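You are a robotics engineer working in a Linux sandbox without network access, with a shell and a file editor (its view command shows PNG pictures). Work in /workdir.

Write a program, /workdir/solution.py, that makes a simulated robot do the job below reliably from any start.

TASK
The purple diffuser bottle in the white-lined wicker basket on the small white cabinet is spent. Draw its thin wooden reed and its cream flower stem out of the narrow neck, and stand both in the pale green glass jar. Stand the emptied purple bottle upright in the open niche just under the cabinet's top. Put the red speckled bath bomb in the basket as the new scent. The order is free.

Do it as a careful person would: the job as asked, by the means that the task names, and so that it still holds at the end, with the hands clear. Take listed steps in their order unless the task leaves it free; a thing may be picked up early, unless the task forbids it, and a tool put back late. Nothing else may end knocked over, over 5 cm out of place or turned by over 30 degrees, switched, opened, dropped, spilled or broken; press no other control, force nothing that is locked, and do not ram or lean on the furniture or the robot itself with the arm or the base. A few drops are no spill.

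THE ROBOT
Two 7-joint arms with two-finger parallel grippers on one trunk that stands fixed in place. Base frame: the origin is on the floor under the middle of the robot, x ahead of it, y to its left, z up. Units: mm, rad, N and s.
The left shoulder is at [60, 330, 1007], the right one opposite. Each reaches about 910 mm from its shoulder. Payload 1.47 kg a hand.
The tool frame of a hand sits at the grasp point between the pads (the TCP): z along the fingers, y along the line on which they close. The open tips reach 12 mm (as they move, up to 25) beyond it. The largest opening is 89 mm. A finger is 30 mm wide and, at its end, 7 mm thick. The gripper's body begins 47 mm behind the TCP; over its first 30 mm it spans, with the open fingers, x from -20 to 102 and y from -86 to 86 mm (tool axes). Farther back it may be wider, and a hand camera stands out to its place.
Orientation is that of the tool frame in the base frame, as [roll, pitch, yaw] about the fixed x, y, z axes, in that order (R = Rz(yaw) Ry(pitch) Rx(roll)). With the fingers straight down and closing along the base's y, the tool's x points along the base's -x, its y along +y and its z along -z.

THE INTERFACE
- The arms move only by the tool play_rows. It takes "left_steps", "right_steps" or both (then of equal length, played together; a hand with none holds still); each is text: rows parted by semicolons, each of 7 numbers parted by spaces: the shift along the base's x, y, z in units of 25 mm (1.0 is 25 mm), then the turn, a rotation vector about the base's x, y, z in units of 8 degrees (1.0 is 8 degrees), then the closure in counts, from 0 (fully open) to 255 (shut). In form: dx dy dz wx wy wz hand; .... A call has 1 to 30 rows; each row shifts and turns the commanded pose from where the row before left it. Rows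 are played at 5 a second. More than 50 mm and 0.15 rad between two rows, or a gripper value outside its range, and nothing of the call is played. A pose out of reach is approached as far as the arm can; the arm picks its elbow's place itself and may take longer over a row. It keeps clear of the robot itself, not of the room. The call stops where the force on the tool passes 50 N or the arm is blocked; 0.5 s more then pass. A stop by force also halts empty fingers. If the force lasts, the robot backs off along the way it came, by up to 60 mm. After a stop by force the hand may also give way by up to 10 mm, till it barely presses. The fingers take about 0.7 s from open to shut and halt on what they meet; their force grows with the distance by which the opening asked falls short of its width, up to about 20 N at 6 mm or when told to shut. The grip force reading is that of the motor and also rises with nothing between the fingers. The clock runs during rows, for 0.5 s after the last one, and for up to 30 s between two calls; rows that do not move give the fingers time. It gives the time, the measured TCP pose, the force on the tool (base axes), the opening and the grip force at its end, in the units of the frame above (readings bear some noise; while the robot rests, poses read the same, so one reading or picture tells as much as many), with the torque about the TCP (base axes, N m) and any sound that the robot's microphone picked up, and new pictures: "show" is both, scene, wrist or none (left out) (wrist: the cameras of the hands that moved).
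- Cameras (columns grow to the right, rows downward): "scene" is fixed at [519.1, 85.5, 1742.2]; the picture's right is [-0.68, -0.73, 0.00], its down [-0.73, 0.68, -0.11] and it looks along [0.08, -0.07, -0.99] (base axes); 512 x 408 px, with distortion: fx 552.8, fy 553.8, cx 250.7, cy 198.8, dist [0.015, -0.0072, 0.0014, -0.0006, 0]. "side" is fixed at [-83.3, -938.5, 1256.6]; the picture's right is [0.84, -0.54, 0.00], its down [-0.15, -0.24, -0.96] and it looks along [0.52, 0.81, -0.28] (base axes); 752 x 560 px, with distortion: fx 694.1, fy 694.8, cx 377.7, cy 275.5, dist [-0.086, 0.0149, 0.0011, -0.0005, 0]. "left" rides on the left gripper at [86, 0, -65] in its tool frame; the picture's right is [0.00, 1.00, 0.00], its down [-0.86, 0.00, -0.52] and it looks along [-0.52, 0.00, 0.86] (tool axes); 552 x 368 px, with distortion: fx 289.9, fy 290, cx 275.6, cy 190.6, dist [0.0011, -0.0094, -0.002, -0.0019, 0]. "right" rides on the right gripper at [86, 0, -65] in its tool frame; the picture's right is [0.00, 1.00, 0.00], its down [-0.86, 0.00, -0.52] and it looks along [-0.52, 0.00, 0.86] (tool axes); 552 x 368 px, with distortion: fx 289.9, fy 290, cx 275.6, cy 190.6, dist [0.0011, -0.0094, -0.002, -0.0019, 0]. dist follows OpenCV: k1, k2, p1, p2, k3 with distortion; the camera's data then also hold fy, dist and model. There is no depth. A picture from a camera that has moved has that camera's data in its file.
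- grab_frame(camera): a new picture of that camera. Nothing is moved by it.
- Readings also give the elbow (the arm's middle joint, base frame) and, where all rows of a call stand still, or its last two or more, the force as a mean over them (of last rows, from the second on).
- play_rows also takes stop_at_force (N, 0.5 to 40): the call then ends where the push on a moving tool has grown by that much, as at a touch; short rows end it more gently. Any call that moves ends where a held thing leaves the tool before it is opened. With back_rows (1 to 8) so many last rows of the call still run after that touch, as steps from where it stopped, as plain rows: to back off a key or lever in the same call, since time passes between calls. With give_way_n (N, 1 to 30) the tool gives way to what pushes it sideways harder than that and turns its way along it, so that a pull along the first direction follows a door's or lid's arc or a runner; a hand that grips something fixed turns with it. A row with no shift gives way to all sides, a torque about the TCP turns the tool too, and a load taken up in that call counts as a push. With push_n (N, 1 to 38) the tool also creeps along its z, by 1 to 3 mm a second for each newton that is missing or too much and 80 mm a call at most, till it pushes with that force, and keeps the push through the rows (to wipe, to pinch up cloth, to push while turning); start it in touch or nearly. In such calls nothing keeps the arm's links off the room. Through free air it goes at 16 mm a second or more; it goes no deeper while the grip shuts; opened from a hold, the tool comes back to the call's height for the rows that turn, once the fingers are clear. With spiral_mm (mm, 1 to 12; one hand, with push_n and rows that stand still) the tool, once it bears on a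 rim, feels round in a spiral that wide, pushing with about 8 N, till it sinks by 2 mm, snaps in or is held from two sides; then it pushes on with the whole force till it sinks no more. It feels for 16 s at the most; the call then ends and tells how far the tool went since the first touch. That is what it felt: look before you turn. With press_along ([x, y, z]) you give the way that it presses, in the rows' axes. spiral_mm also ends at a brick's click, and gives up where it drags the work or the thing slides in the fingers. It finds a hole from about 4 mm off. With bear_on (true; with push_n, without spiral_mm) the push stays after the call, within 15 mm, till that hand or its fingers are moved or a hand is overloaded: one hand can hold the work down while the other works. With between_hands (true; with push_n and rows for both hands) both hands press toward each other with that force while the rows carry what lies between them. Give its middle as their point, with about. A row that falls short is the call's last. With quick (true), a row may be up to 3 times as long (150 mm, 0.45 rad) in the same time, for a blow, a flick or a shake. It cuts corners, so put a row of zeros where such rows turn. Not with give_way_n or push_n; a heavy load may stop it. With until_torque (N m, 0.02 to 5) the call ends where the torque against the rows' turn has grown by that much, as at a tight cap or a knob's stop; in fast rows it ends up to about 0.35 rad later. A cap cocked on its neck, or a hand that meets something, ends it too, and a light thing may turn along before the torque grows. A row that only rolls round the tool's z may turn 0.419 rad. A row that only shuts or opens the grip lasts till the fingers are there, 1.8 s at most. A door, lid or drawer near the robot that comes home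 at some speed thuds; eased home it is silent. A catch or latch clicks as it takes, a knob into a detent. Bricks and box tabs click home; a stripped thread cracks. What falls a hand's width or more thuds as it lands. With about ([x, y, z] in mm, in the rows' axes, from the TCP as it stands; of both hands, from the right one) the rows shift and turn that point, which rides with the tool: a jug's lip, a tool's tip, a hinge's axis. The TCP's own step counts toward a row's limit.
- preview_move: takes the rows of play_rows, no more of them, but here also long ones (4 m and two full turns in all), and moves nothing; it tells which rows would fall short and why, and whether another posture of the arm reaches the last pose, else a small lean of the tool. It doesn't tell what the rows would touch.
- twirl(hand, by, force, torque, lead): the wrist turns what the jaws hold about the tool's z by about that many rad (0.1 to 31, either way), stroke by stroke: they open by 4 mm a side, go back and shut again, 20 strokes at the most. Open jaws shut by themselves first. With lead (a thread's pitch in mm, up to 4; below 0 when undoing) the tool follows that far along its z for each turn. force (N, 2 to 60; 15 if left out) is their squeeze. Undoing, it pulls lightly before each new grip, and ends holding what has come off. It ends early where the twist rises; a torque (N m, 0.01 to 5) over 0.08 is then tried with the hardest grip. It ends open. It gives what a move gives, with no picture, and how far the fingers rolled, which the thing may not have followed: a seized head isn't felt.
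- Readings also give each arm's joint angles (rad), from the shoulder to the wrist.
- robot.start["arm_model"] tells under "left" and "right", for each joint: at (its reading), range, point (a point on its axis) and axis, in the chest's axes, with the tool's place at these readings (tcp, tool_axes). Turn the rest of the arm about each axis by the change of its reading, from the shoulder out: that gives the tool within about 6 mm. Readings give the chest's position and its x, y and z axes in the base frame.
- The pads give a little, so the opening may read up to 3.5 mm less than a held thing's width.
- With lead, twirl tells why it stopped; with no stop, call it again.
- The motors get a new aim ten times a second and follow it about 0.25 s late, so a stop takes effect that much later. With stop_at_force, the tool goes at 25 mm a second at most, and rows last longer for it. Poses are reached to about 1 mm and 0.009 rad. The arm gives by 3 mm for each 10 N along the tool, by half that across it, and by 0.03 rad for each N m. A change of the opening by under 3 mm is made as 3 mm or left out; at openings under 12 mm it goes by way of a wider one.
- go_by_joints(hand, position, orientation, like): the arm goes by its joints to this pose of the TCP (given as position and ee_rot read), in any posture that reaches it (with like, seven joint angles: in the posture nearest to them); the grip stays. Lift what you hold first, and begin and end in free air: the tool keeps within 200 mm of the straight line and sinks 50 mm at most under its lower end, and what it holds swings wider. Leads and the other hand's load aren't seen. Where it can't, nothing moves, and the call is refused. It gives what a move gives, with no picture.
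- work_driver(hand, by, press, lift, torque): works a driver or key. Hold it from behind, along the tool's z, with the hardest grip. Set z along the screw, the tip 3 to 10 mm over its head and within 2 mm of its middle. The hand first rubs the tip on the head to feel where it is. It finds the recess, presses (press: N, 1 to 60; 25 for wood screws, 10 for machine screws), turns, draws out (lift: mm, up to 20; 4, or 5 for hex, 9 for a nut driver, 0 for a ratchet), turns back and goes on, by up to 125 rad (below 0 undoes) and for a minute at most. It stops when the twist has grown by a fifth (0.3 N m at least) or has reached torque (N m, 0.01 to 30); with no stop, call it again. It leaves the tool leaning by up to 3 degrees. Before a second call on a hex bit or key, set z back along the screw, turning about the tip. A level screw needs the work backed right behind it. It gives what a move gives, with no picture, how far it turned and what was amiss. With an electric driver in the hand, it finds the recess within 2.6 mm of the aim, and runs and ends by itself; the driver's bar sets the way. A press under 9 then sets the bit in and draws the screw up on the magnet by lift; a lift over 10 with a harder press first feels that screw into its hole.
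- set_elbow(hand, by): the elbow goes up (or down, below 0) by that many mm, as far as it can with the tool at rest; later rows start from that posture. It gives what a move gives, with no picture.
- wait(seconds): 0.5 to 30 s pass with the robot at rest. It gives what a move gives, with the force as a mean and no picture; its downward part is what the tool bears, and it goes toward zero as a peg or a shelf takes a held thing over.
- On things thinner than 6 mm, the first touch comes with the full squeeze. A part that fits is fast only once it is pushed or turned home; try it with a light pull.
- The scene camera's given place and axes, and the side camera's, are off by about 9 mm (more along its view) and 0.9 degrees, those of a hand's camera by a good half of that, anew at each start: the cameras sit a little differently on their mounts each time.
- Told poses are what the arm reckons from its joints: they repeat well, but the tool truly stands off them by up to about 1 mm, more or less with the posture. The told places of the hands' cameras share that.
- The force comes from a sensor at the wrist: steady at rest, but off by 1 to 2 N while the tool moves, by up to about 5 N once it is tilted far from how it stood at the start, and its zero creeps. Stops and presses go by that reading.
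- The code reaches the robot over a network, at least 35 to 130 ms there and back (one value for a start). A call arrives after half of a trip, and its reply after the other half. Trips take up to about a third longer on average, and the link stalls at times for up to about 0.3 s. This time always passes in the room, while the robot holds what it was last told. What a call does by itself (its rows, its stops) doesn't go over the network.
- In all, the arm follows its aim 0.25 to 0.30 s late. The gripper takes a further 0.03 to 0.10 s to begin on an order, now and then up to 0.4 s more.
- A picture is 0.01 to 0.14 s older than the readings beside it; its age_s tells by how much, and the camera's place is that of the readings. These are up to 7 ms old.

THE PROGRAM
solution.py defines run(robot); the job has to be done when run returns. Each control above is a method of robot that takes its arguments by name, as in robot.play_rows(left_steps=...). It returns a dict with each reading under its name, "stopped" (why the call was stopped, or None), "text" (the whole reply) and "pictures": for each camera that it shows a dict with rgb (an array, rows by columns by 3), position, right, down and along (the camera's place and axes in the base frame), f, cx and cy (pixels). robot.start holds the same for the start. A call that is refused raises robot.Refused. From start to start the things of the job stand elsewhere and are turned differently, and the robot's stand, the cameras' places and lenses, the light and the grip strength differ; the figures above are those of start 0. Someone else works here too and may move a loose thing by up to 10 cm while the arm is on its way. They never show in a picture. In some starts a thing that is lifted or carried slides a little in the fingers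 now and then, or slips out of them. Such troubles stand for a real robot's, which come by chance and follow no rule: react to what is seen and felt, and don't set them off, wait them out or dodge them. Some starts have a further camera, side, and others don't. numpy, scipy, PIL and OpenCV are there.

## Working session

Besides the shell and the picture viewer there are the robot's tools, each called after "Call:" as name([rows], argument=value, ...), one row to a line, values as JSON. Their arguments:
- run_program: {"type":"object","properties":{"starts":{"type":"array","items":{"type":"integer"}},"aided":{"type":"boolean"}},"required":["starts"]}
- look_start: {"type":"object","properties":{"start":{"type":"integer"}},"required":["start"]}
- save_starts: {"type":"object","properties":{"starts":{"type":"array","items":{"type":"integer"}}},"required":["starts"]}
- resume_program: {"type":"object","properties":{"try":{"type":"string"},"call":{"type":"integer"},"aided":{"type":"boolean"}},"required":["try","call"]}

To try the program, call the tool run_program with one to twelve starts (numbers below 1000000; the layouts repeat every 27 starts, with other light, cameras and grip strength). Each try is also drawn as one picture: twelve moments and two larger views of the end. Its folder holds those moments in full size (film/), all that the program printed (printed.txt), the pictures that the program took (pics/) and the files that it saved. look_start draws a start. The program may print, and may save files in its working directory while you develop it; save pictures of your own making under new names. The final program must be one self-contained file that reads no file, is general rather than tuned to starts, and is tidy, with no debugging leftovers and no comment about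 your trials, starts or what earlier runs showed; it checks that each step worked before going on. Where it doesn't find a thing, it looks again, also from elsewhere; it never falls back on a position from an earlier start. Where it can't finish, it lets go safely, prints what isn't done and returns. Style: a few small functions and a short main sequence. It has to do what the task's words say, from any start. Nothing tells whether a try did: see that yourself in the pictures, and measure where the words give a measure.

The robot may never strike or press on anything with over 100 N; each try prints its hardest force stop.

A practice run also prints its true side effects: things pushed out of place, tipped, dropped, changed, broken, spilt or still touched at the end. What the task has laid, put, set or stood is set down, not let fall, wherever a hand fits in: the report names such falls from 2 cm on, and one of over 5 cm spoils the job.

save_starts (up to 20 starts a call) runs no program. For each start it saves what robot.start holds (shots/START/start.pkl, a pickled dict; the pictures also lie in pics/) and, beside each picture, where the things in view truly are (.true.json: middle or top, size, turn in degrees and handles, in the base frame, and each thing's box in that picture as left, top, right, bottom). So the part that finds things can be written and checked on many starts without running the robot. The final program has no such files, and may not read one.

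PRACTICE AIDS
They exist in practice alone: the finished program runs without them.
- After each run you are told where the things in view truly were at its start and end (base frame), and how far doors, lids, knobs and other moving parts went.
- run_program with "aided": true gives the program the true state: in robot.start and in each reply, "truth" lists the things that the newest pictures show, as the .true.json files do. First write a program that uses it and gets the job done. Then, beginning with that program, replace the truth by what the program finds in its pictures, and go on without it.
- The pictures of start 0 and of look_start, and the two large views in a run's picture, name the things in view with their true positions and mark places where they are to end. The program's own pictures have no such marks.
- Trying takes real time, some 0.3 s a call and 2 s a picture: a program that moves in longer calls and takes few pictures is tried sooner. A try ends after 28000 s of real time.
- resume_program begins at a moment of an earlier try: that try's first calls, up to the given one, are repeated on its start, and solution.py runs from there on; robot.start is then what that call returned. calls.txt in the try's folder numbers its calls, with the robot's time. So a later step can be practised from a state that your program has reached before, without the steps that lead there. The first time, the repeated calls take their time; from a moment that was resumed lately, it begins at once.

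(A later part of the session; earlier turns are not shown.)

View /workdir/v/m_scene0.jpg

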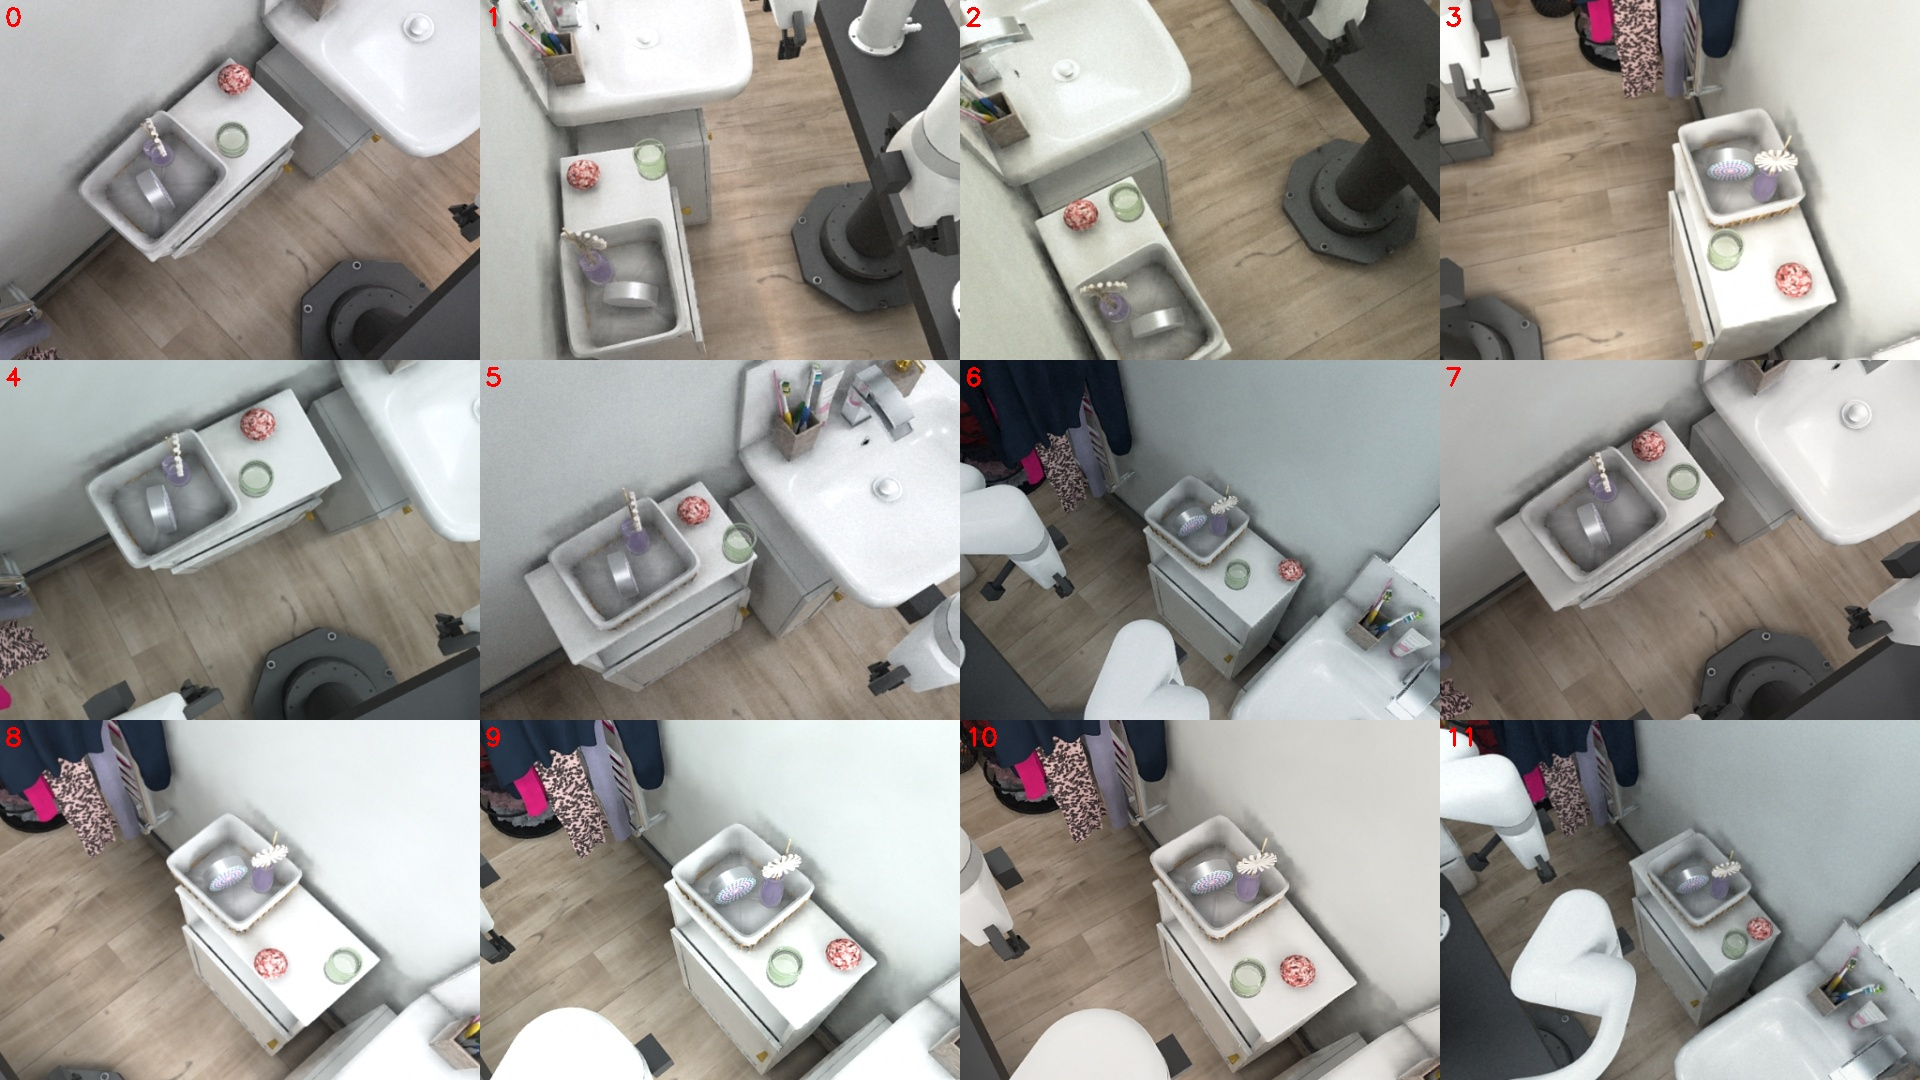

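View /workdir/v/m_side0.jpg

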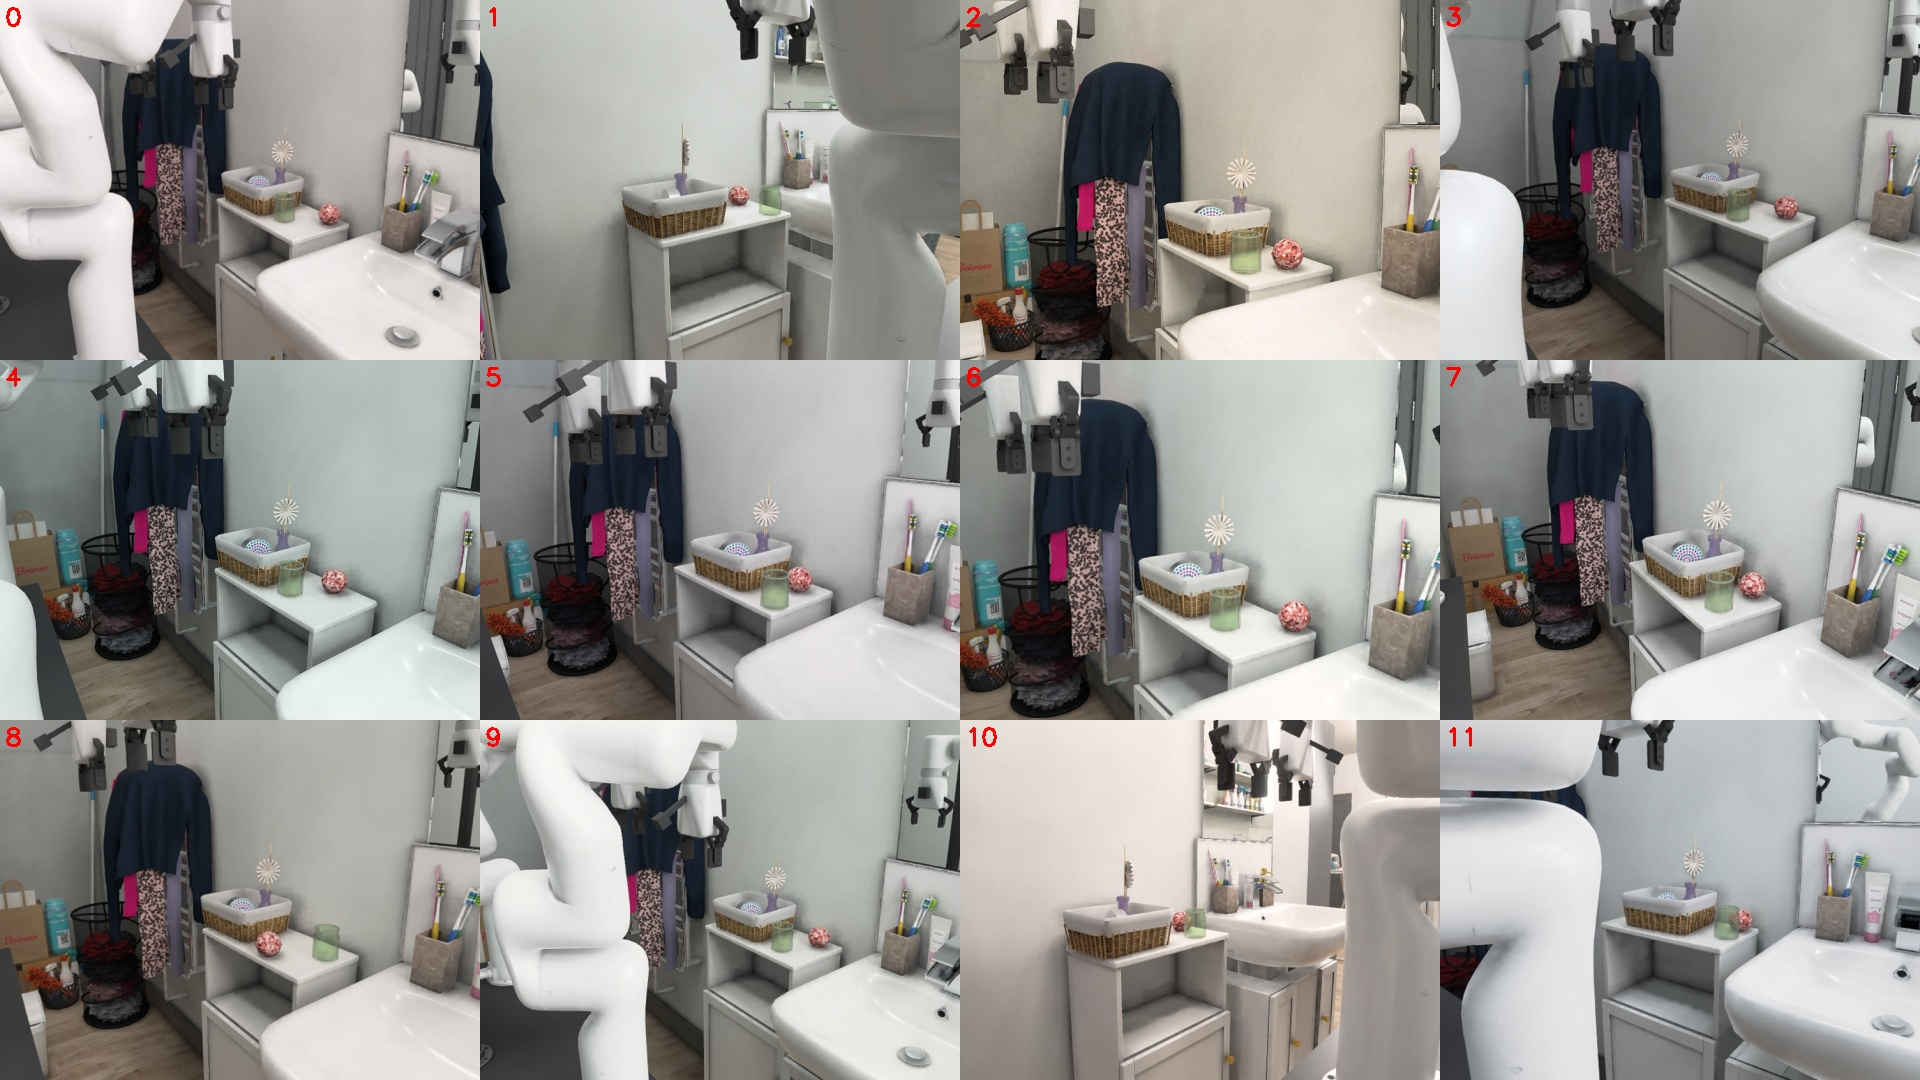

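View /workdir/v/m_left0.jpg

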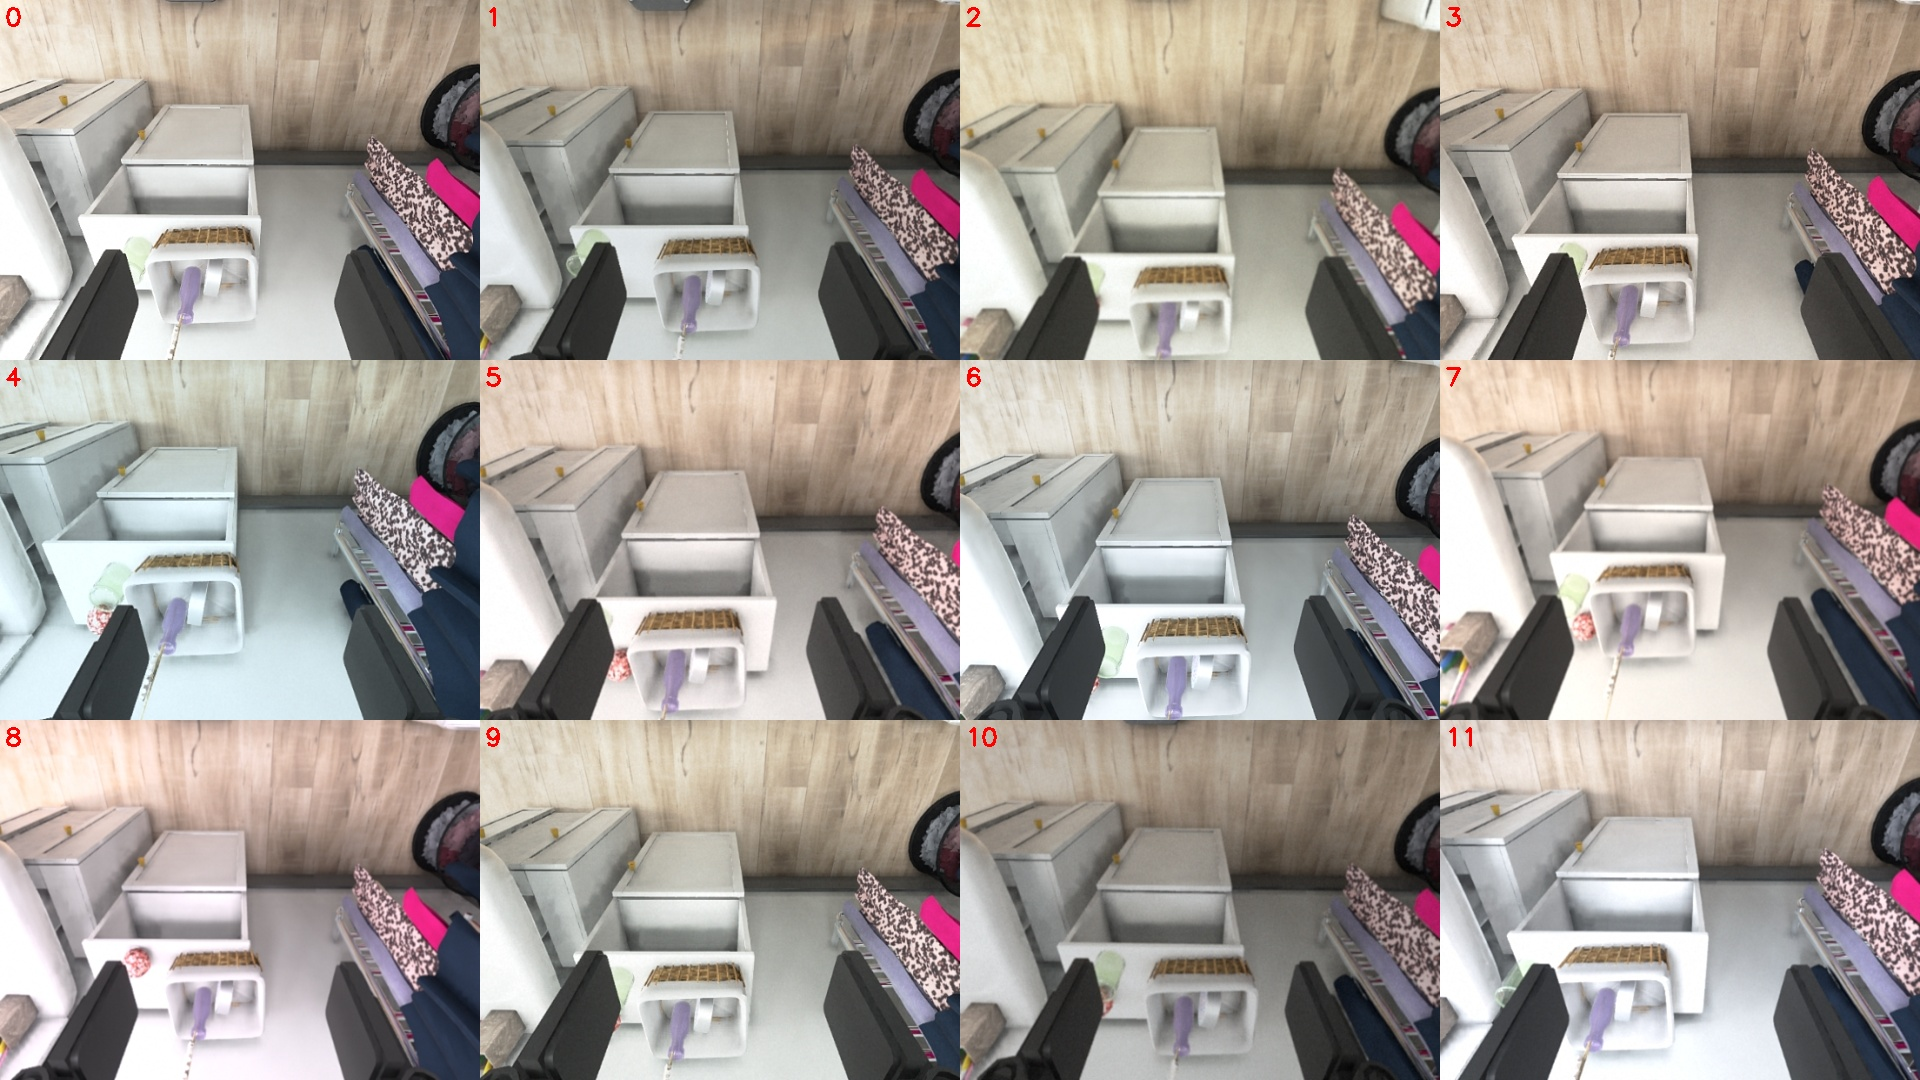

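```bash
mkdir -p /workdir/dev; cd /workdir; cat > dev/base0.py <<'E'
import numpy as np, cv2, pickle
from scipy.spatial.transform import Rotation as Rot

def tool(yaw, pitch, cam_up=True, roll=0.0):
    """yaw: heading deg, pitch: deg below horizontal"""
    y, p = np.radians([yaw, pitch])
    z = np.array([np.cos(p)*np.cos(y), np.cos(p)*np.sin(y), -np.sin(p)])
    x = np.array([np.sin(p)*np.cos(y), np.sin(p)*np.sin(y), np.cos(p)]) * (1 if cam_up else -1)
    R = np.column_stack([x, np.cross(z, x), z])
    return R @ Rot.from_euler('z', roll, degrees=True).as_matrix()

class Bot:
    def __init__(s, robot):
        s.r = robot; s.last = robot.start; s.grip = {'left': 0, 'right': 0}; s.log = []
    def pose(s, h):
        return np.array(s.last[h+'_position']), Rot.from_euler('xyz', s.last[h+'_ee_rot']).as_matrix()
    def keep(s, rep):
        s.last = {**s.last, **rep}; return rep
    def move(s, h, p=None, R=None, grip=None, step=40, turn=0.13, **kw):
        p0, R0 = s.pose(h)
        p = p0 if p is None else np.array(p, float); R = R0 if R is None else R
        if grip is not None: s.grip[h] = grip
        w = Rot.from_matrix(R @ R0.T).as_rotvec(); d = p - p0
        n = max(1, int(np.ceil(max(np.linalg.norm(d)/step, np.linalg.norm(w)/turn))))
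        row = ' '.join(f'{v:.4f}' for v in [*(d/n/25), *(np.degrees(w)/n/8)]) + f' {s.grip[h]}'
        while n > 0:
            k = min(n, 30); n -= k
            rep = s.keep(s.r.play_rows(**{h+'_steps': ';'.join([row]*k)}, **kw))
            if rep['stopped']: print('STOP', rep['stopped']); break
        p1, R1 = s.pose(h)
        print(h, 'move', p.round(0), 'err', (p1-p).round(1), round(float(Rot.from_matrix(R1 @ R.T).magnitude()), 3), 'q', s.last[h+'_joint angles'], 'el', s.last[h+'_elbow'], 'F', s.last[h+'_wrist_force'], 'w', s.last[h+'_grip_width'], 't', s.last['clock'])
        return rep
    def roll(s, h, ang):
        p, R = s.pose(h)
        n = int(np.ceil(abs(ang)/20))
        w = R[:, 2]*ang/n/8
        s.keep(s.r.play_rows(**{h+'_steps': ';'.join([f'0 0 0 {w[0]:.4f} {w[1]:.4f} {w[2]:.4f} {s.grip[h]}']*n)}))
        print(h, 'roll', s.last[h+'_joint angles'], s.last['stopped'])
    def snap(s, cam, tag=''):
        rep = s.r.grab_frame(camera=cam)
        pic = rep['pictures'][cam]
        s.log.append(dict(tag=tag, cam=cam, pic=pic, poses={h: s.pose(h) for h in ('left', 'right')}, truth=rep.get('truth'), w={h: s.last[h+'_grip_width'] for h in ('left', 'right')}))
        pickle.dump(s.log, open('log.pkl', 'wb'))
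        return rep
    def truth(s):
        t = s.r.start['truth']
        return t
E
cat > dev/e1.py <<'E'
def run(robot):
    b = Bot(robot)
    print(robot.start['truth'])
    B = np.array([725., 84, 0])
    b.roll('left', -90); 
    q7 = b.last['left_joint angles'][6]
    print(b.last['text'])
E
cat > /tmp/k.py <<'E'
import pickle,numpy as np
d=pickle.load(open('/workdir/shots/0/start.pkl','rb'))
for h in ['left','right']:
    m=d['arm_model'][h]
    print(h, np.array(m['axis'][6])@np.array(m['tool_axes']).T, m['at'])
E
python3 /tmp/k.py
```

```text
left [ 3.50000000e-07 -7.00000000e-08 -1.00000026e+00] [1.18455, -0.60441, -0.466, 2.00277, -0.26023, 1.68808, -2.37976]
right [ 5.18000000e-06 -1.07300000e-05  1.00001037e+00] [1.07216, -0.47805, -0.39462, 1.92999, -0.17558, 1.65771, -2.43508]
```

```bash
cd /workdir; cat > dev/e1.py <<'E'
def run(robot):
    b = Bot(robot)
    print(robot.start['truth'])
    B = np.array([725., 80, 0])
    def at(dist, yaw, pitch, z, c=B):
        R = tool(yaw, pitch); return c + [0, 0, z] - R[:, 2]*dist, R
    b.move('right', [330, -300, 1150])
    b.roll('left', -180); b.roll('right', 180)
    b.move('left', *at(260, -20, 20, 950)); b.snap('left', 'l_far')
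    print(b.last['text'])
    b.move('right', *at(330, 50, 10, 950)); b.snap('right', 'r_far')
    b.move('left', *at(120, -20, 0, 1008)); b.snap('left', 'l_mid')
    b.move('right', *at(200, 60, 0, 990)); b.snap('right', 'r_mid'); b.snap('side'); b.snap('scene')
    b.move('left', *at(60, -20, 0, 950)); b.snap('left', 'l_near'); b.snap('right', 'r_l_near')
    b.move('left', *at(200, -20, 0, 950))
    b.move('right', *at(70, 60, 0, 930)); b.snap('right', 'r_near'); b.snap('left', 'l_r_near')
    b.move('right', *at(90, 60, 30, 910)); b.snap('right', 'r_near2')
    b.move('right', *at(330, 50, 10, 950))
    b.move('left', [450, 150, 950], tool(-10, 0))
    b.move('left', [450, 100, 680], tool(-10, 0)); b.snap('left', 'l_niche'); b.snap('side'); b.snap('right', 'r_lniche')
    b.move('left', [520, 80, 640], tool(-10, 0), grip=200); b.move('left'); b.snap('left', 'l_niche2'); b.snap('side')
E
cat dev/base0.py dev/e1.py > solution.py
```

```text
(no output)
```

Call:
run_program(starts=[0], aided=true)

```text
start 0: the program ran to its end; ended at 31 s after 32 calls; force stops 0; side effects: none; picture: runs/003_start0/film.png
truly, at the start (base frame, mm): diffuser reed middle [729.0, 76.0, 908.0], turned 25.0 degrees; cutting jar top [654.0, -29.0, 786.0], turned -105.0 degrees; diffuser flower middle [721.0, 73.0, 889.0], turned -20.0 degrees; reed diffuser bottle middle [725.0, 84.0, 841.0], turned -20.0 degrees; side cabinet niche top [690.0, 45.0, 560.0], turned -90.0 degrees; bath bomb middle [742.0, -117.0, 810.0], turned 85.0 degrees; wicker basket top [685.0, 124.0, 787.0], turned 0.0 degrees
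truly, at the end (base frame, mm): diffuser reed middle [729.0, 76.0, 908.0], turned 25.0 degrees; cutting jar top [654.0, -29.0, 786.0], turned -105.0 degrees; diffuser flower middle [721.0, 73.0, 889.0], turned -20.0 degrees; reed diffuser bottle middle [725.0, 84.0, 841.0], turned -20.0 degrees; side cabinet niche top [690.0, 45.0, 560.0], turned -90.0 degrees; bath bomb middle [742.0, -117.0, 810.0], turned 85.0 degrees; wicker basket top [685.0, 124.0, 787.0], turned 0.0 degrees; wicker basket middle [685.0, 124.0, 826.0], turned 3.0 degrees; cutting jar middle [654.0, -29.0, 820.0], turned -105.0 degrees; patterned tin middle [675.0, 139.0, 829.0], turned -12.0 degrees; toothbrush middle [765.0, -331.0, 900.0], turned -59.0 degrees; tongue cleaner middle [777.0, -320.0, 913.0], turned 1.0 degrees; toothbrush middle [757.0, -369.0, 899.0], turned -23.0 degrees; toothbrush holder middle [752.0, -345.0, 849.0], turned 0.0 degrees; toothbrush middle [775.0, -369.0, 898.0], turned 29.0 degrees; side cabinet door middle [582.0, 45.0, 300.0], turned to 0.0 degrees (shut 0.0, open 105.0)
truly, parts that move: basin tap lever turns from 0 (shut) to 25 (open) degrees: -0 at the start, -0 to -0 on the way, -0 at the end; side cabinet door turns from 0 (shut) to 105 (open) degrees: 0 at the start, 0 to 0 on the way, 0 at the end
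, 1300.0]
right_position: [330.5, -299.7, 1149.8]
right_ee_rot: [-3.14, 0.004, -0.002]
right_wrist_force: [-0.2, 0.2, -0.3]
right_wrist_torque: [-0.04, -0.04, -0.02]
right_grip_width: 88.8
right_grip_force: 0.1
right_joint angles: [0.026, -0.639, 0.051, 2.072, 0.031, 1.71, 0.073]
right_elbow: [-72.0, -330.8, 1274.1]
left joints allow a turn about the tool's z of: [4.887, -4.712]
chest position: [0.0, -0.1, 1006.9]
chest axes: [[1.0, 0.0, 0.0], [0.0, 1.0, 0.0], [0.0, 0.0, 1.0]]
right move [ 516. -169. 1007.] err [ 0.6  0.8 -0.1] 0.005 q [1.621, -1.306, -1.421, 2.782, 0.204, -0.377, -1.468] el [126.1, -608.0, 1091.0] F [-4.6, 0.3, -0.1] w 88.8 t 12.2
left move [ 612.  121. 1008.] err [ 1.1 -0.2  0.1] 0.004 q [-0.056, 0.532, 0.485, 2.4, 0.019, -1.318, -0.248] el [249.9, 316.1, 1235.9] F [0.2, 0.0, -0.2] w 88.8 t 13.6
right move [625. -93. 990.] err [-1.1  0.3 -0.4] 0.008 q [2.061, -1.609, -1.597, 2.3, -0.002, -0.178, -1.614] el [244.1, -563.1, 993.9] F [-5.0, 0.7, 0.0] w 88.8 t 15.2
left move [669. 101. 950.] err [ 0.2 -0.6 -0.8] 0.004 q [-0.003, 0.822, 0.452, 2.117, -0.035, -1.307, -0.321] el [306.9, 308.0, 1172.0] F [-0.1, 0.7, -0.2] w 88.8 t 16.7
left move [537. 148. 950.] err [0.2 0.4 1.1] 0.008 q [-0.059, 0.646, 0.464, 2.613, -0.019, -1.627, -0.269] el [274.9, 318.9, 1213.1] F [0.2, 0.6, -0.3] w 88.8 t 18.2
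right move [690.  19. 930.] err [ 0.6 -1.2  1.1] 0.0 q [2.503, -1.765, -1.614, 1.885, -0.096, -0.201, -1.674] el [322.2, -459.1, 948.1] F [-4.5, 0.5, -0.1] w 88.8 t 20.4
right move [686.  12. 955.] err [-0.3 -0.3 -1.2] 0.007 q [2.681, -0.855, -2.021, 1.841, 0.328, 0.026, -1.23] el [293.0, -393.0, 1182.2] F [-3.4, 0.0, -1.0] w 88.8 t 22.1
right move [ 516. -169. 1007.] err [0.8 1.4 0.7] 0.005 q [1.628, -1.295, -1.414, 2.782, 0.215, -0.391, -1.466] el [128.2, -606.1, 1094.9] F [-4.3, 0.0, 0.0] w 88.8 t 25.0
left move [450. 150. 950.] err [-0.2  1.  -0.4] 0.003 q [1.185, 0.627, -0.461, 2.848, 0.602, -1.653, 0.375] el [160.8, 143.9, 1217.0] F [-0.6, 0.5, -0.4] w 88.8 t 26.5
left move [450. 100. 680.] err [-0.8 -0.4 -0.1] 0.005 q [1.227, 1.621, -0.244, 2.032, 1.016, -1.63, 0.562] el [169.9, 61.0, 941.0] F [-0.3, 0.4, 0.1] w 88.8 t 28.6
left move [520.  80. 640.] err [ 0.3 -0.4  0.8] 0.004 q [1.258, 1.798, -0.408, 1.707, 1.056, -1.377, 0.51] el [163.9, 75.0, 894.2] F [0.1, 0.1, 0.2] w 18.8 t 30.0
left move [520.  80. 641.] err [ 0.   0.  -0.2] 0.002 q [1.258, 1.794, -0.408, 1.71, 1.052, -1.375, 0.51] el [164.1, 74.8, 894.9] F [-0.1, 0.6, 0.1] w 18.8 t 30.8
```

```bash
cd /workdir; ls runs/003_start0 runs/003_start0/*/ | head -70; head -c 3500 runs/003_start0/printed.txt | tail -c 2300; cat > dev/mont.py <<'E'
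import sys,pickle,cv2,numpy as np
def montage(ims,cols,path,size=None):
    size=size or (max(i.shape[1] for i in ims),max(i.shape[0] for i in ims))
    out=[]
    for im in ims:
        s=min(size[0]/im.shape[1],size[1]/im.shape[0])
        im=cv2.resize(im,None,fx=s,fy=s,interpolation=cv2.INTER_AREA if s<1 else cv2.INTER_CUBIC)
        c=np.zeros((size[1],size[0],3),np.uint8); c[:im.shape[0],:im.shape[1]]=im[:size[1],:size[0]]; out.append(c)
    while len(out)%cols: out.append(out[0]*0)
    cv2.imwrite(path,np.vstack([np.hstack(out[i:i+cols]) for i in range(0,len(out),cols)]))
if __name__=='__main__':
    L=pickle.load(open(sys.argv[1]+'/log.pkl','rb'))
    idx=[int(a) for a in sys.argv[4:]] or range(len(L))
    ims=[]
    for i in idx:
        im=L[i]['pic']['rgb'][:,:,::-1].copy(); cv2.putText(im,f"{i} {L[i]['cam']} {L[i]['tag']}",(4,14),0,0.45,(0,0,255),1); ims.append(im)
    w=int(sys.argv[3])
    montage(ims,int(sys.argv[2]),'v/m.jpg',(w,w*2//3))
E
python3 dev/mont.py runs/003_start0 3 640 0 1 2 3 6 7 8 9 10
```

```text
runs/003_start0:
calls.txt
film
film.png
log.pkl
pics
printed.txt
solution.py

runs/003_start0/film/:
00_0s.png
01_6s.png
02_6s.png
03_12s.png
04_12s.png
05_15s.png
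06_15s.png
07_21s.png
08_21s.png
09_26s.png
10_26s.png
11_31s.png

runs/003_start0/pics/:
000_left.json
000_left.png
000_right.json
000_right.png
000_scene.json
000_scene.png
000_side.json
000_side.png
006_left.json
006_left.png
009_right.json
009_right.png
011_left.json
011_left.png
013_right.json
013_right.png
014_side.json
014_side.png
015_scene.json
015_scene.png
017_left.json
017_left.png
018_right.json
018_right.png
021_right.json
021_right.png
022_left.json
022_left.png
025_right.json
025_right.png
030_left.json
030_left.png
031_side.json
031_side.png
032_right.json
032_right.png
035_left.json
035_left.png
036_side.json
036_side.png
0.8  0.9  0.6] 0.006 q [-0.073, -0.339, 0.36, 2.89, -0.194, -0.67, 0.241] el [11.0, 307.9, 1300.0] F [-0.3, -0.2, 0.1] w 88.8 t 8.8
clock: 8.8
left_position: [494.6, 164.5, 1039.5]
left_ee_rot: [3.124, -1.22, -0.334]
left_wrist_force: [-0.3, -0.2, 0.1]
left_wrist_torque: [-0.04, 0.01, -0.02]
left_grip_width: 88.8
left_grip_force: 0.1
left_joint angles: [-0.073, -0.339, 0.36, 2.89, -0.194, -0.67, 0.241]
left_elbow: [11.0, 307.9, 1300.0]
right_position: [330.5, -299.7, 1149.8]
right_ee_rot: [-3.14, 0.004, -0.002]
right_wrist_force: [-0.2, 0.2, -0.3]
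right_wrist_torque: [-0.04, -0.04, -0.02]
right_grip_width: 88.8
right_grip_force: 0.1
right_joint angles: [0.026, -0.639, 0.051, 2.072, 0.031, 1.71, 0.073]
right_elbow: [-72.0, -330.8, 1274.1]
left joints allow a turn about the tool's z of: [4.887, -4.712]
chest position: [0.0, -0.1, 1006.9]
chest axes: [[1.0, 0.0, 0.0], [0.0, 1.0, 0.0], [0.0, 0.0, 1.0]]
right move [ 516. -169. 1007.] err [ 0.6  0.8 -0.1] 0.005 q [1.621, -1.306, -1.421, 2.782, 0.204, -0.377, -1.468] el [126.1, -608.0, 1091.0] F [-4.6, 0.3, -0.1] w 88.8 t 12.2
left move [ 612.  121. 1008.] err [ 1.1 -0.2  0.1] 0.004 q [-0.056, 0.532, 0.485, 2.4, 0.019, -1.318, -0.248] el [249.9, 316.1, 1235.9] F [0.2, 0.0, -0.2] w 88.8 t 13.6
right move [625. -93. 990.] err [-1.1  0.3 -0.4] 0.008 q [2.061, -1.609, -1.597, 2.3, -0.002, -0.178, -1.614] el [244.1, -563.1, 993.9] F [-5.0, 0.7, 0.0] w 88.8 t 15.2
left move [669. 101. 950.] err [ 0.2 -0.6 -0.8] 0.004 q [-0.003, 0.822, 0.452, 2.117, -0.035, -1.307, -0.321] el [306.9, 308.0, 1172.0] F [-0.1, 0.7, -0.2] w 88.8 t 16.7
left move [537. 148. 950.] err [0.2 0.4 1.1] 0.008 q [-0.059, 0.646, 0.464, 2.613, -0.019, -1.627, -0.269] el [274.9, 318.9, 1213.1] F [0.2, 0.6, -0.3] w 88.8 t 18.2
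right move [690.  19. 930.] err [ 0.6 -1.2  1.1] 0.0 q [2.503, -1.765, -1.614, 1.885, -0.096, -0.201, -1.674] el [322.2, -459.1, 948.1] F [-4.5, 0.5, -0.1] w 88.8 t 20.4
right move [686.  12. 955.] err [-0.3 -0.3 -1.2] 0.007 q [2.681, -0.855, -2.021, 1.841, 0.328, 0.026, -1.23] el [293.0, -393.0, 1182.2] F [-3.4, 0.0, -1.0] w 88.8 t 22.1
right move [ 516. -169. 1007.] err [0.8 1.4 0.7] 0.005 q [1.628, -1.295, -1.414, 2.782, 0.215, -0.391, -1.466] el [128.2, -606.1, 1094.9] F [-4.3, 0.0, 0.0] w 88.8 t 25.0
left move [450. 150. 950.] e
```

View /workdir/v/m.jpg

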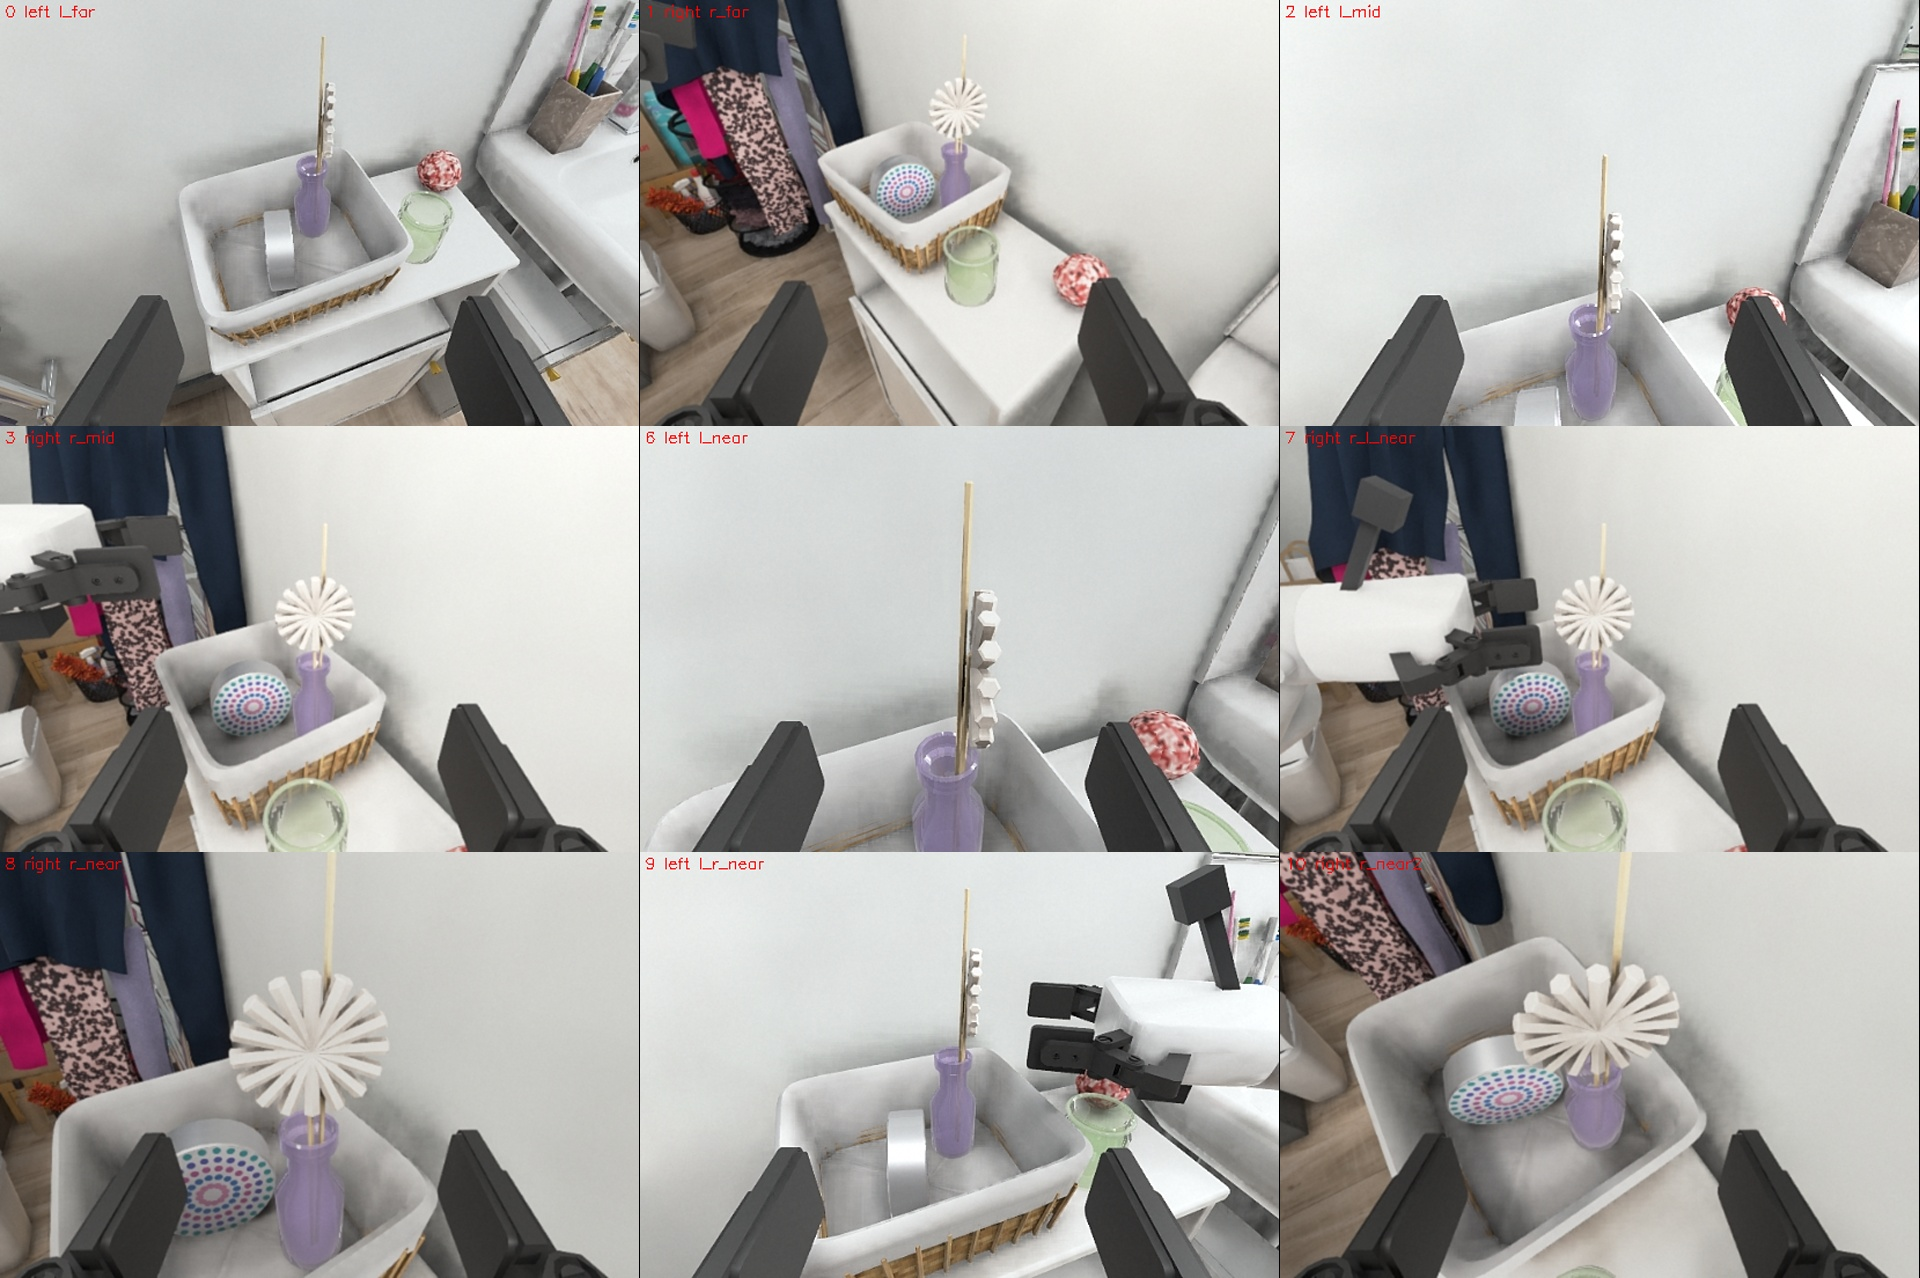

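```bash
cd /workdir; python3 dev/mont.py runs/003_start0 2 760 11 12 14 15
```

```text
(no output)
```

View /workdir/v/m.jpg

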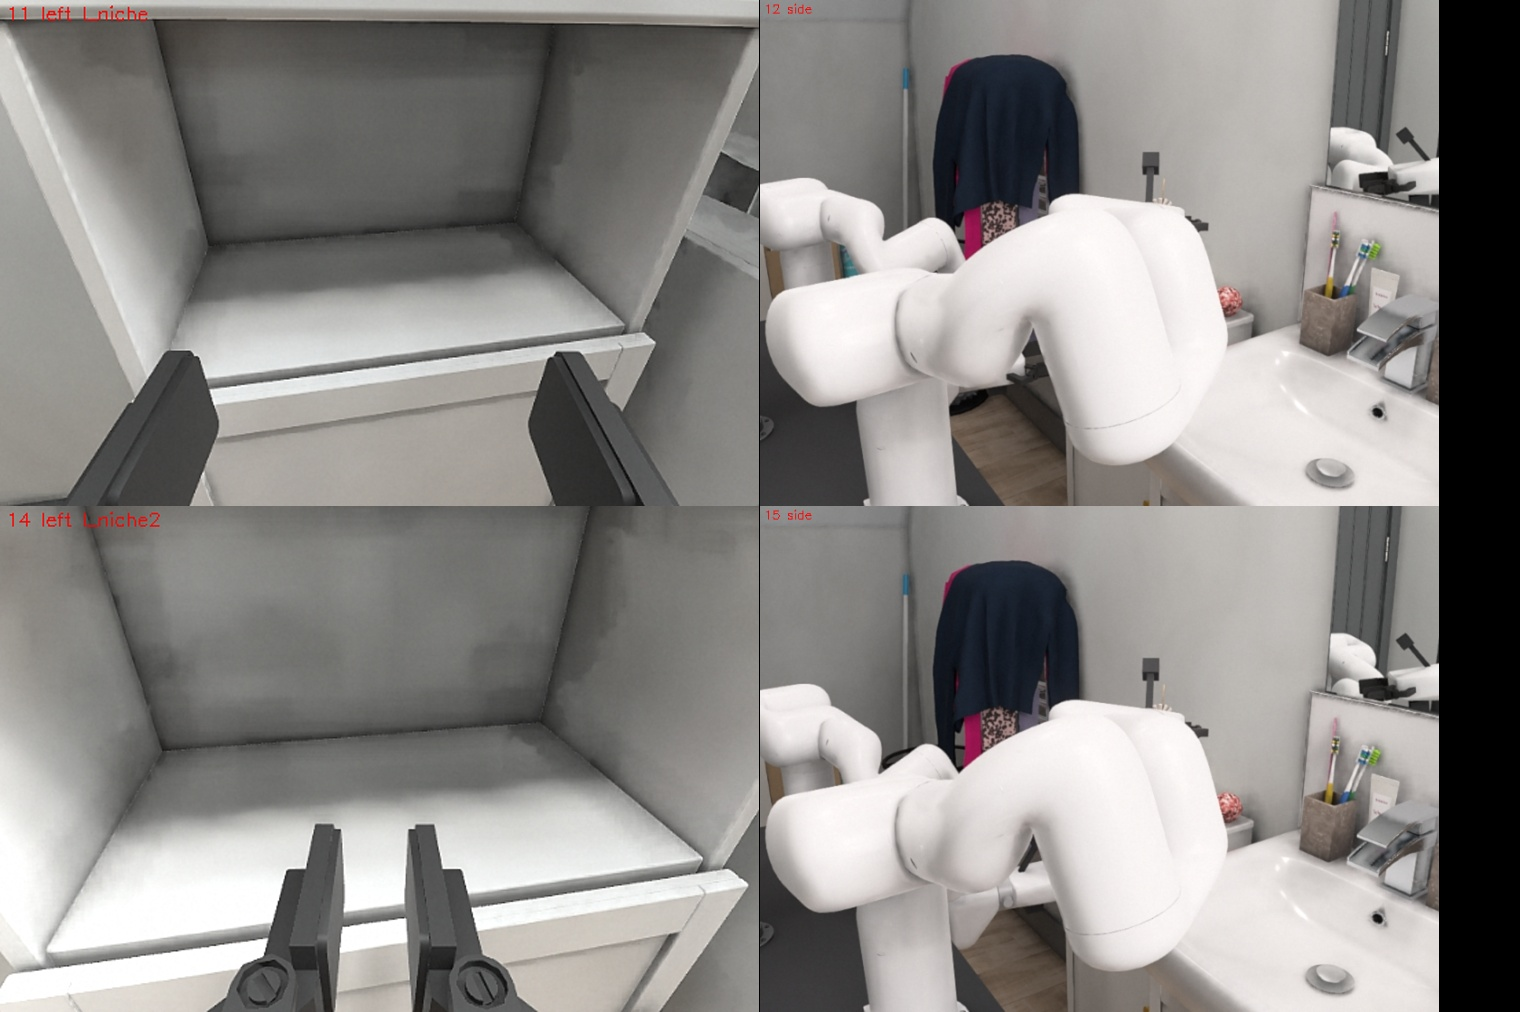

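```bash
cd /workdir; cat > dev/geo.py <<'E'
import numpy as np, cv2, pickle
def KD(p): return np.array([[p['f'],0,p['cx']],[0,p.get('fy',p['f']),p['cy']],[0,0,1.]]), np.array(p.get('dist',[0]*5),float)
def axes(p): return np.column_stack([p['right'],p['down'],p['along']])
def ray(p,uv):
    K,D=KD(p); n=cv2.undistortPoints(np.array(uv,float).reshape(-1,1,2),K,D).reshape(-1,2)
    d=np.c_[n,np.ones(len(n))]@axes(p).T; return (d/np.linalg.norm(d,axis=1)[:,None]).squeeze()
def hit(p,uv,ax,v):
    d=ray(p,uv); return p['position']+d*(v-p['position'][ax])/d[ax]
def proj(p,X):
    K,D=KD(p); c=(np.array(X,float).reshape(-1,3)-p['position'])@axes(p)
    return cv2.projectPoints(c,np.zeros(3),np.zeros(3),K,D)[0].reshape(-1,2)
def tri(obs):
    A=np.zeros((3,3));b=np.zeros(3)
    for p,uv in obs:
        d=ray(p,uv);M=np.eye(3)-np.outer(d,d);A+=M;b+=M@p['position']
    return np.linalg.solve(A,b)
E
cat > /tmp/a.py <<'E'
import sys; sys.path.insert(0,'/workdir/dev')
from geo import *
np.set_printoptions(precision=1,suppress=True)
L=pickle.load(open('/workdir/runs/003_start0/log.pkl','rb'))
s=552/760
a,b=L[11]['pic'],L[14]['pic']
for n,u,v in [('bl',(208,244),(163,244)),('br',(519,222),(542,216)),('fr',(624,327),(702,354)),('doortop',(656,340),(748,375))]:
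    print(n,hit(a,np.array(u)*s,2,560),hit(b,np.array(v)*s,2,560),tri([(a,np.array(u)*s),(b,np.array(v)*s)]))
print('fl',hit(b,np.array((48,444))*s,2,560))
print('top lower edge',hit(a,np.array((0,20))*s,0,585),hit(a,np.array((758,25))*s,0,585), a['position'])
s=552/640
c=L[0]['pic']
for u in [(519,265),(212,360),(470,170)]: print('top corner',hit(c,np.array(u)*s,2,782))
for u in [(181,190),(345,150),(412,245),(215,330)]: print('rim',hit(c,np.array(u)*s,2,870))
print('reed top',tri([(L[0]['pic'],np.array((323,37))*s),(L[2]['pic'],np.array((1605-1280,155))*s),(L[6]['pic'],np.array((969-640,482-426))*s)]),tri([(L[1]['pic'],np.array((965-640,34))*s),(L[3]['pic'],np.array((325,523-426))*s),(L[2]['pic'],np.array((1605-1280,155))*s)]))
print(L[0]['truth'])
E
python3 /tmp/a.py; cat runs/003_start0/calls.txt | head -12
python3 - <<'E'
import pickle,cv2,numpy as np,sys
sys.path.insert(0,'/workdir/dev')
from mont import montage
L=pickle.load(open('/workdir/runs/003_start0/log.pkl','rb'))
c=lambda i,x0,y0,x1,y1: L[i]['pic']['rgb'][y0:y1,x0:x1,::-1].copy()
montage([c(9,200,120,360,280),c(8,190,200,350,360),c(9,360,0,552,230),c(1,220,170,420,290)],4,'/workdir/v/m.jpg',(480,560))
E
```

```text
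bl [792.6 225.3 560. ] [789.6 223.9 560. ] [796.2 226.4 557.4]
br [ 786.  -133.1  560. ] [ 785.2 -129.9  560. ] [ 831.  -160.4  536.8]
fr [ 590.4 -123.8  560. ] [ 591.9 -124.8  560. ] [ 593.4 -127.2  557.6]
doortop [ 572.5 -137.5  560. ] [ 573.1 -136.4  560. ] [ 576.1 -142.2  555.9]
fl [594.1 221.9 560. ]
top lower edge [585.  221.4 767. ] [ 585.  -126.1  766.4] [385.1 110.4 766.1]
top corner [ 585.1 -138.3  782. ]
top corner [601.  240.4 782. ]
top corner [ 752.8 -185.4  782. ]
rim [763.9 228.2 870. ]
rim [766.5  28.9 870. ]
rim [610.9  22.5 870. ]
rim [591.2 218.3 870. ]
reed top [ 730.5   73.5 1024.1] [ 727.2   74.8 1024.9]
[{'name': 'diffuser reed', 'centre': [729.0, 76.0, 908.0], 'size': [3.0, 3.0, 231.0], 'yaw': 25.0, 'tilt': 2, 'foot_top_z': [793.0, 1024.0]}, {'name': 'cutting jar', 'top': [654.0, -29.0, 786.0], 'size': [40.0, 40.0], 'yaw': -105.0}, {'name': 'diffuser flower', 'centre': [721.0, 73.0, 889.0], 'size': [68.0, 9.0, 192.0], 'yaw': -20.0, 'tilt': 2, 'foot_top_z': [793.0, 985.0]}, {'name': 'reed diffuser bottle', 'centre': [725.0, 84.0, 841.0], 'size': [44.0, 44.0, 108.0], 'yaw': -20.0, 'tilt': 0, 'foot_top_z': [787.0, 895.0]}, {'name': 'side cabinet niche', 'top': [690.0, 45.0, 560.0], 'size': [320.0, 170.0], 'yaw': -90.0}, {'name': 'bath bomb', 'centre': [742.0, -117.0, 810.0], 'size': [60.0, 60.0, 57.0], 'yaw': 85.0, 'tilt': 0, 'foot_top_z': [782.0, 839.0]}, {'name': 'wicker basket', 'top': [685.0, 124.0, 787.0], 'size': [140.0, 170.0], 'yaw': 0.0}, {'name': 'patterned tin', 'centre': [675.0, 139.0, 829.0], 'size': [88.0, 28.0, 84.0], 'yaw': -12.0, 'tilt': 0, 'foot_top_z': [787.0, 871.0]}, {'name': 'wicker basket', 'centre': [685.0, 124.0, 826.0], 'size': [170.0, 200.0, 88.0], 'yaw': 3.0, 'tilt': 0, 'foot_top_z': [782.0, 870.0]}, {'name': 'cutting jar',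 'centre': [654.0, -29.0, 820.0], 'size': [60.0, 60.0, 75.0], 'yaw': -105.0, 'tilt': 0, 'foot_top_z': [782.0, 857.0]}]
1 1.4 s play_rows
2 3.8 s play_rows
3 6.2 s play_rows
4 8.8 s play_rows
5 8.8 s grab_frame
6 12.2 s play_rows
7 12.2 s grab_frame
8 13.6 s play_rows
9 13.7 s grab_frame
10 15.2 s play_rows
11 15.3 s grab_frame
12 15.4 s grab_frame
```

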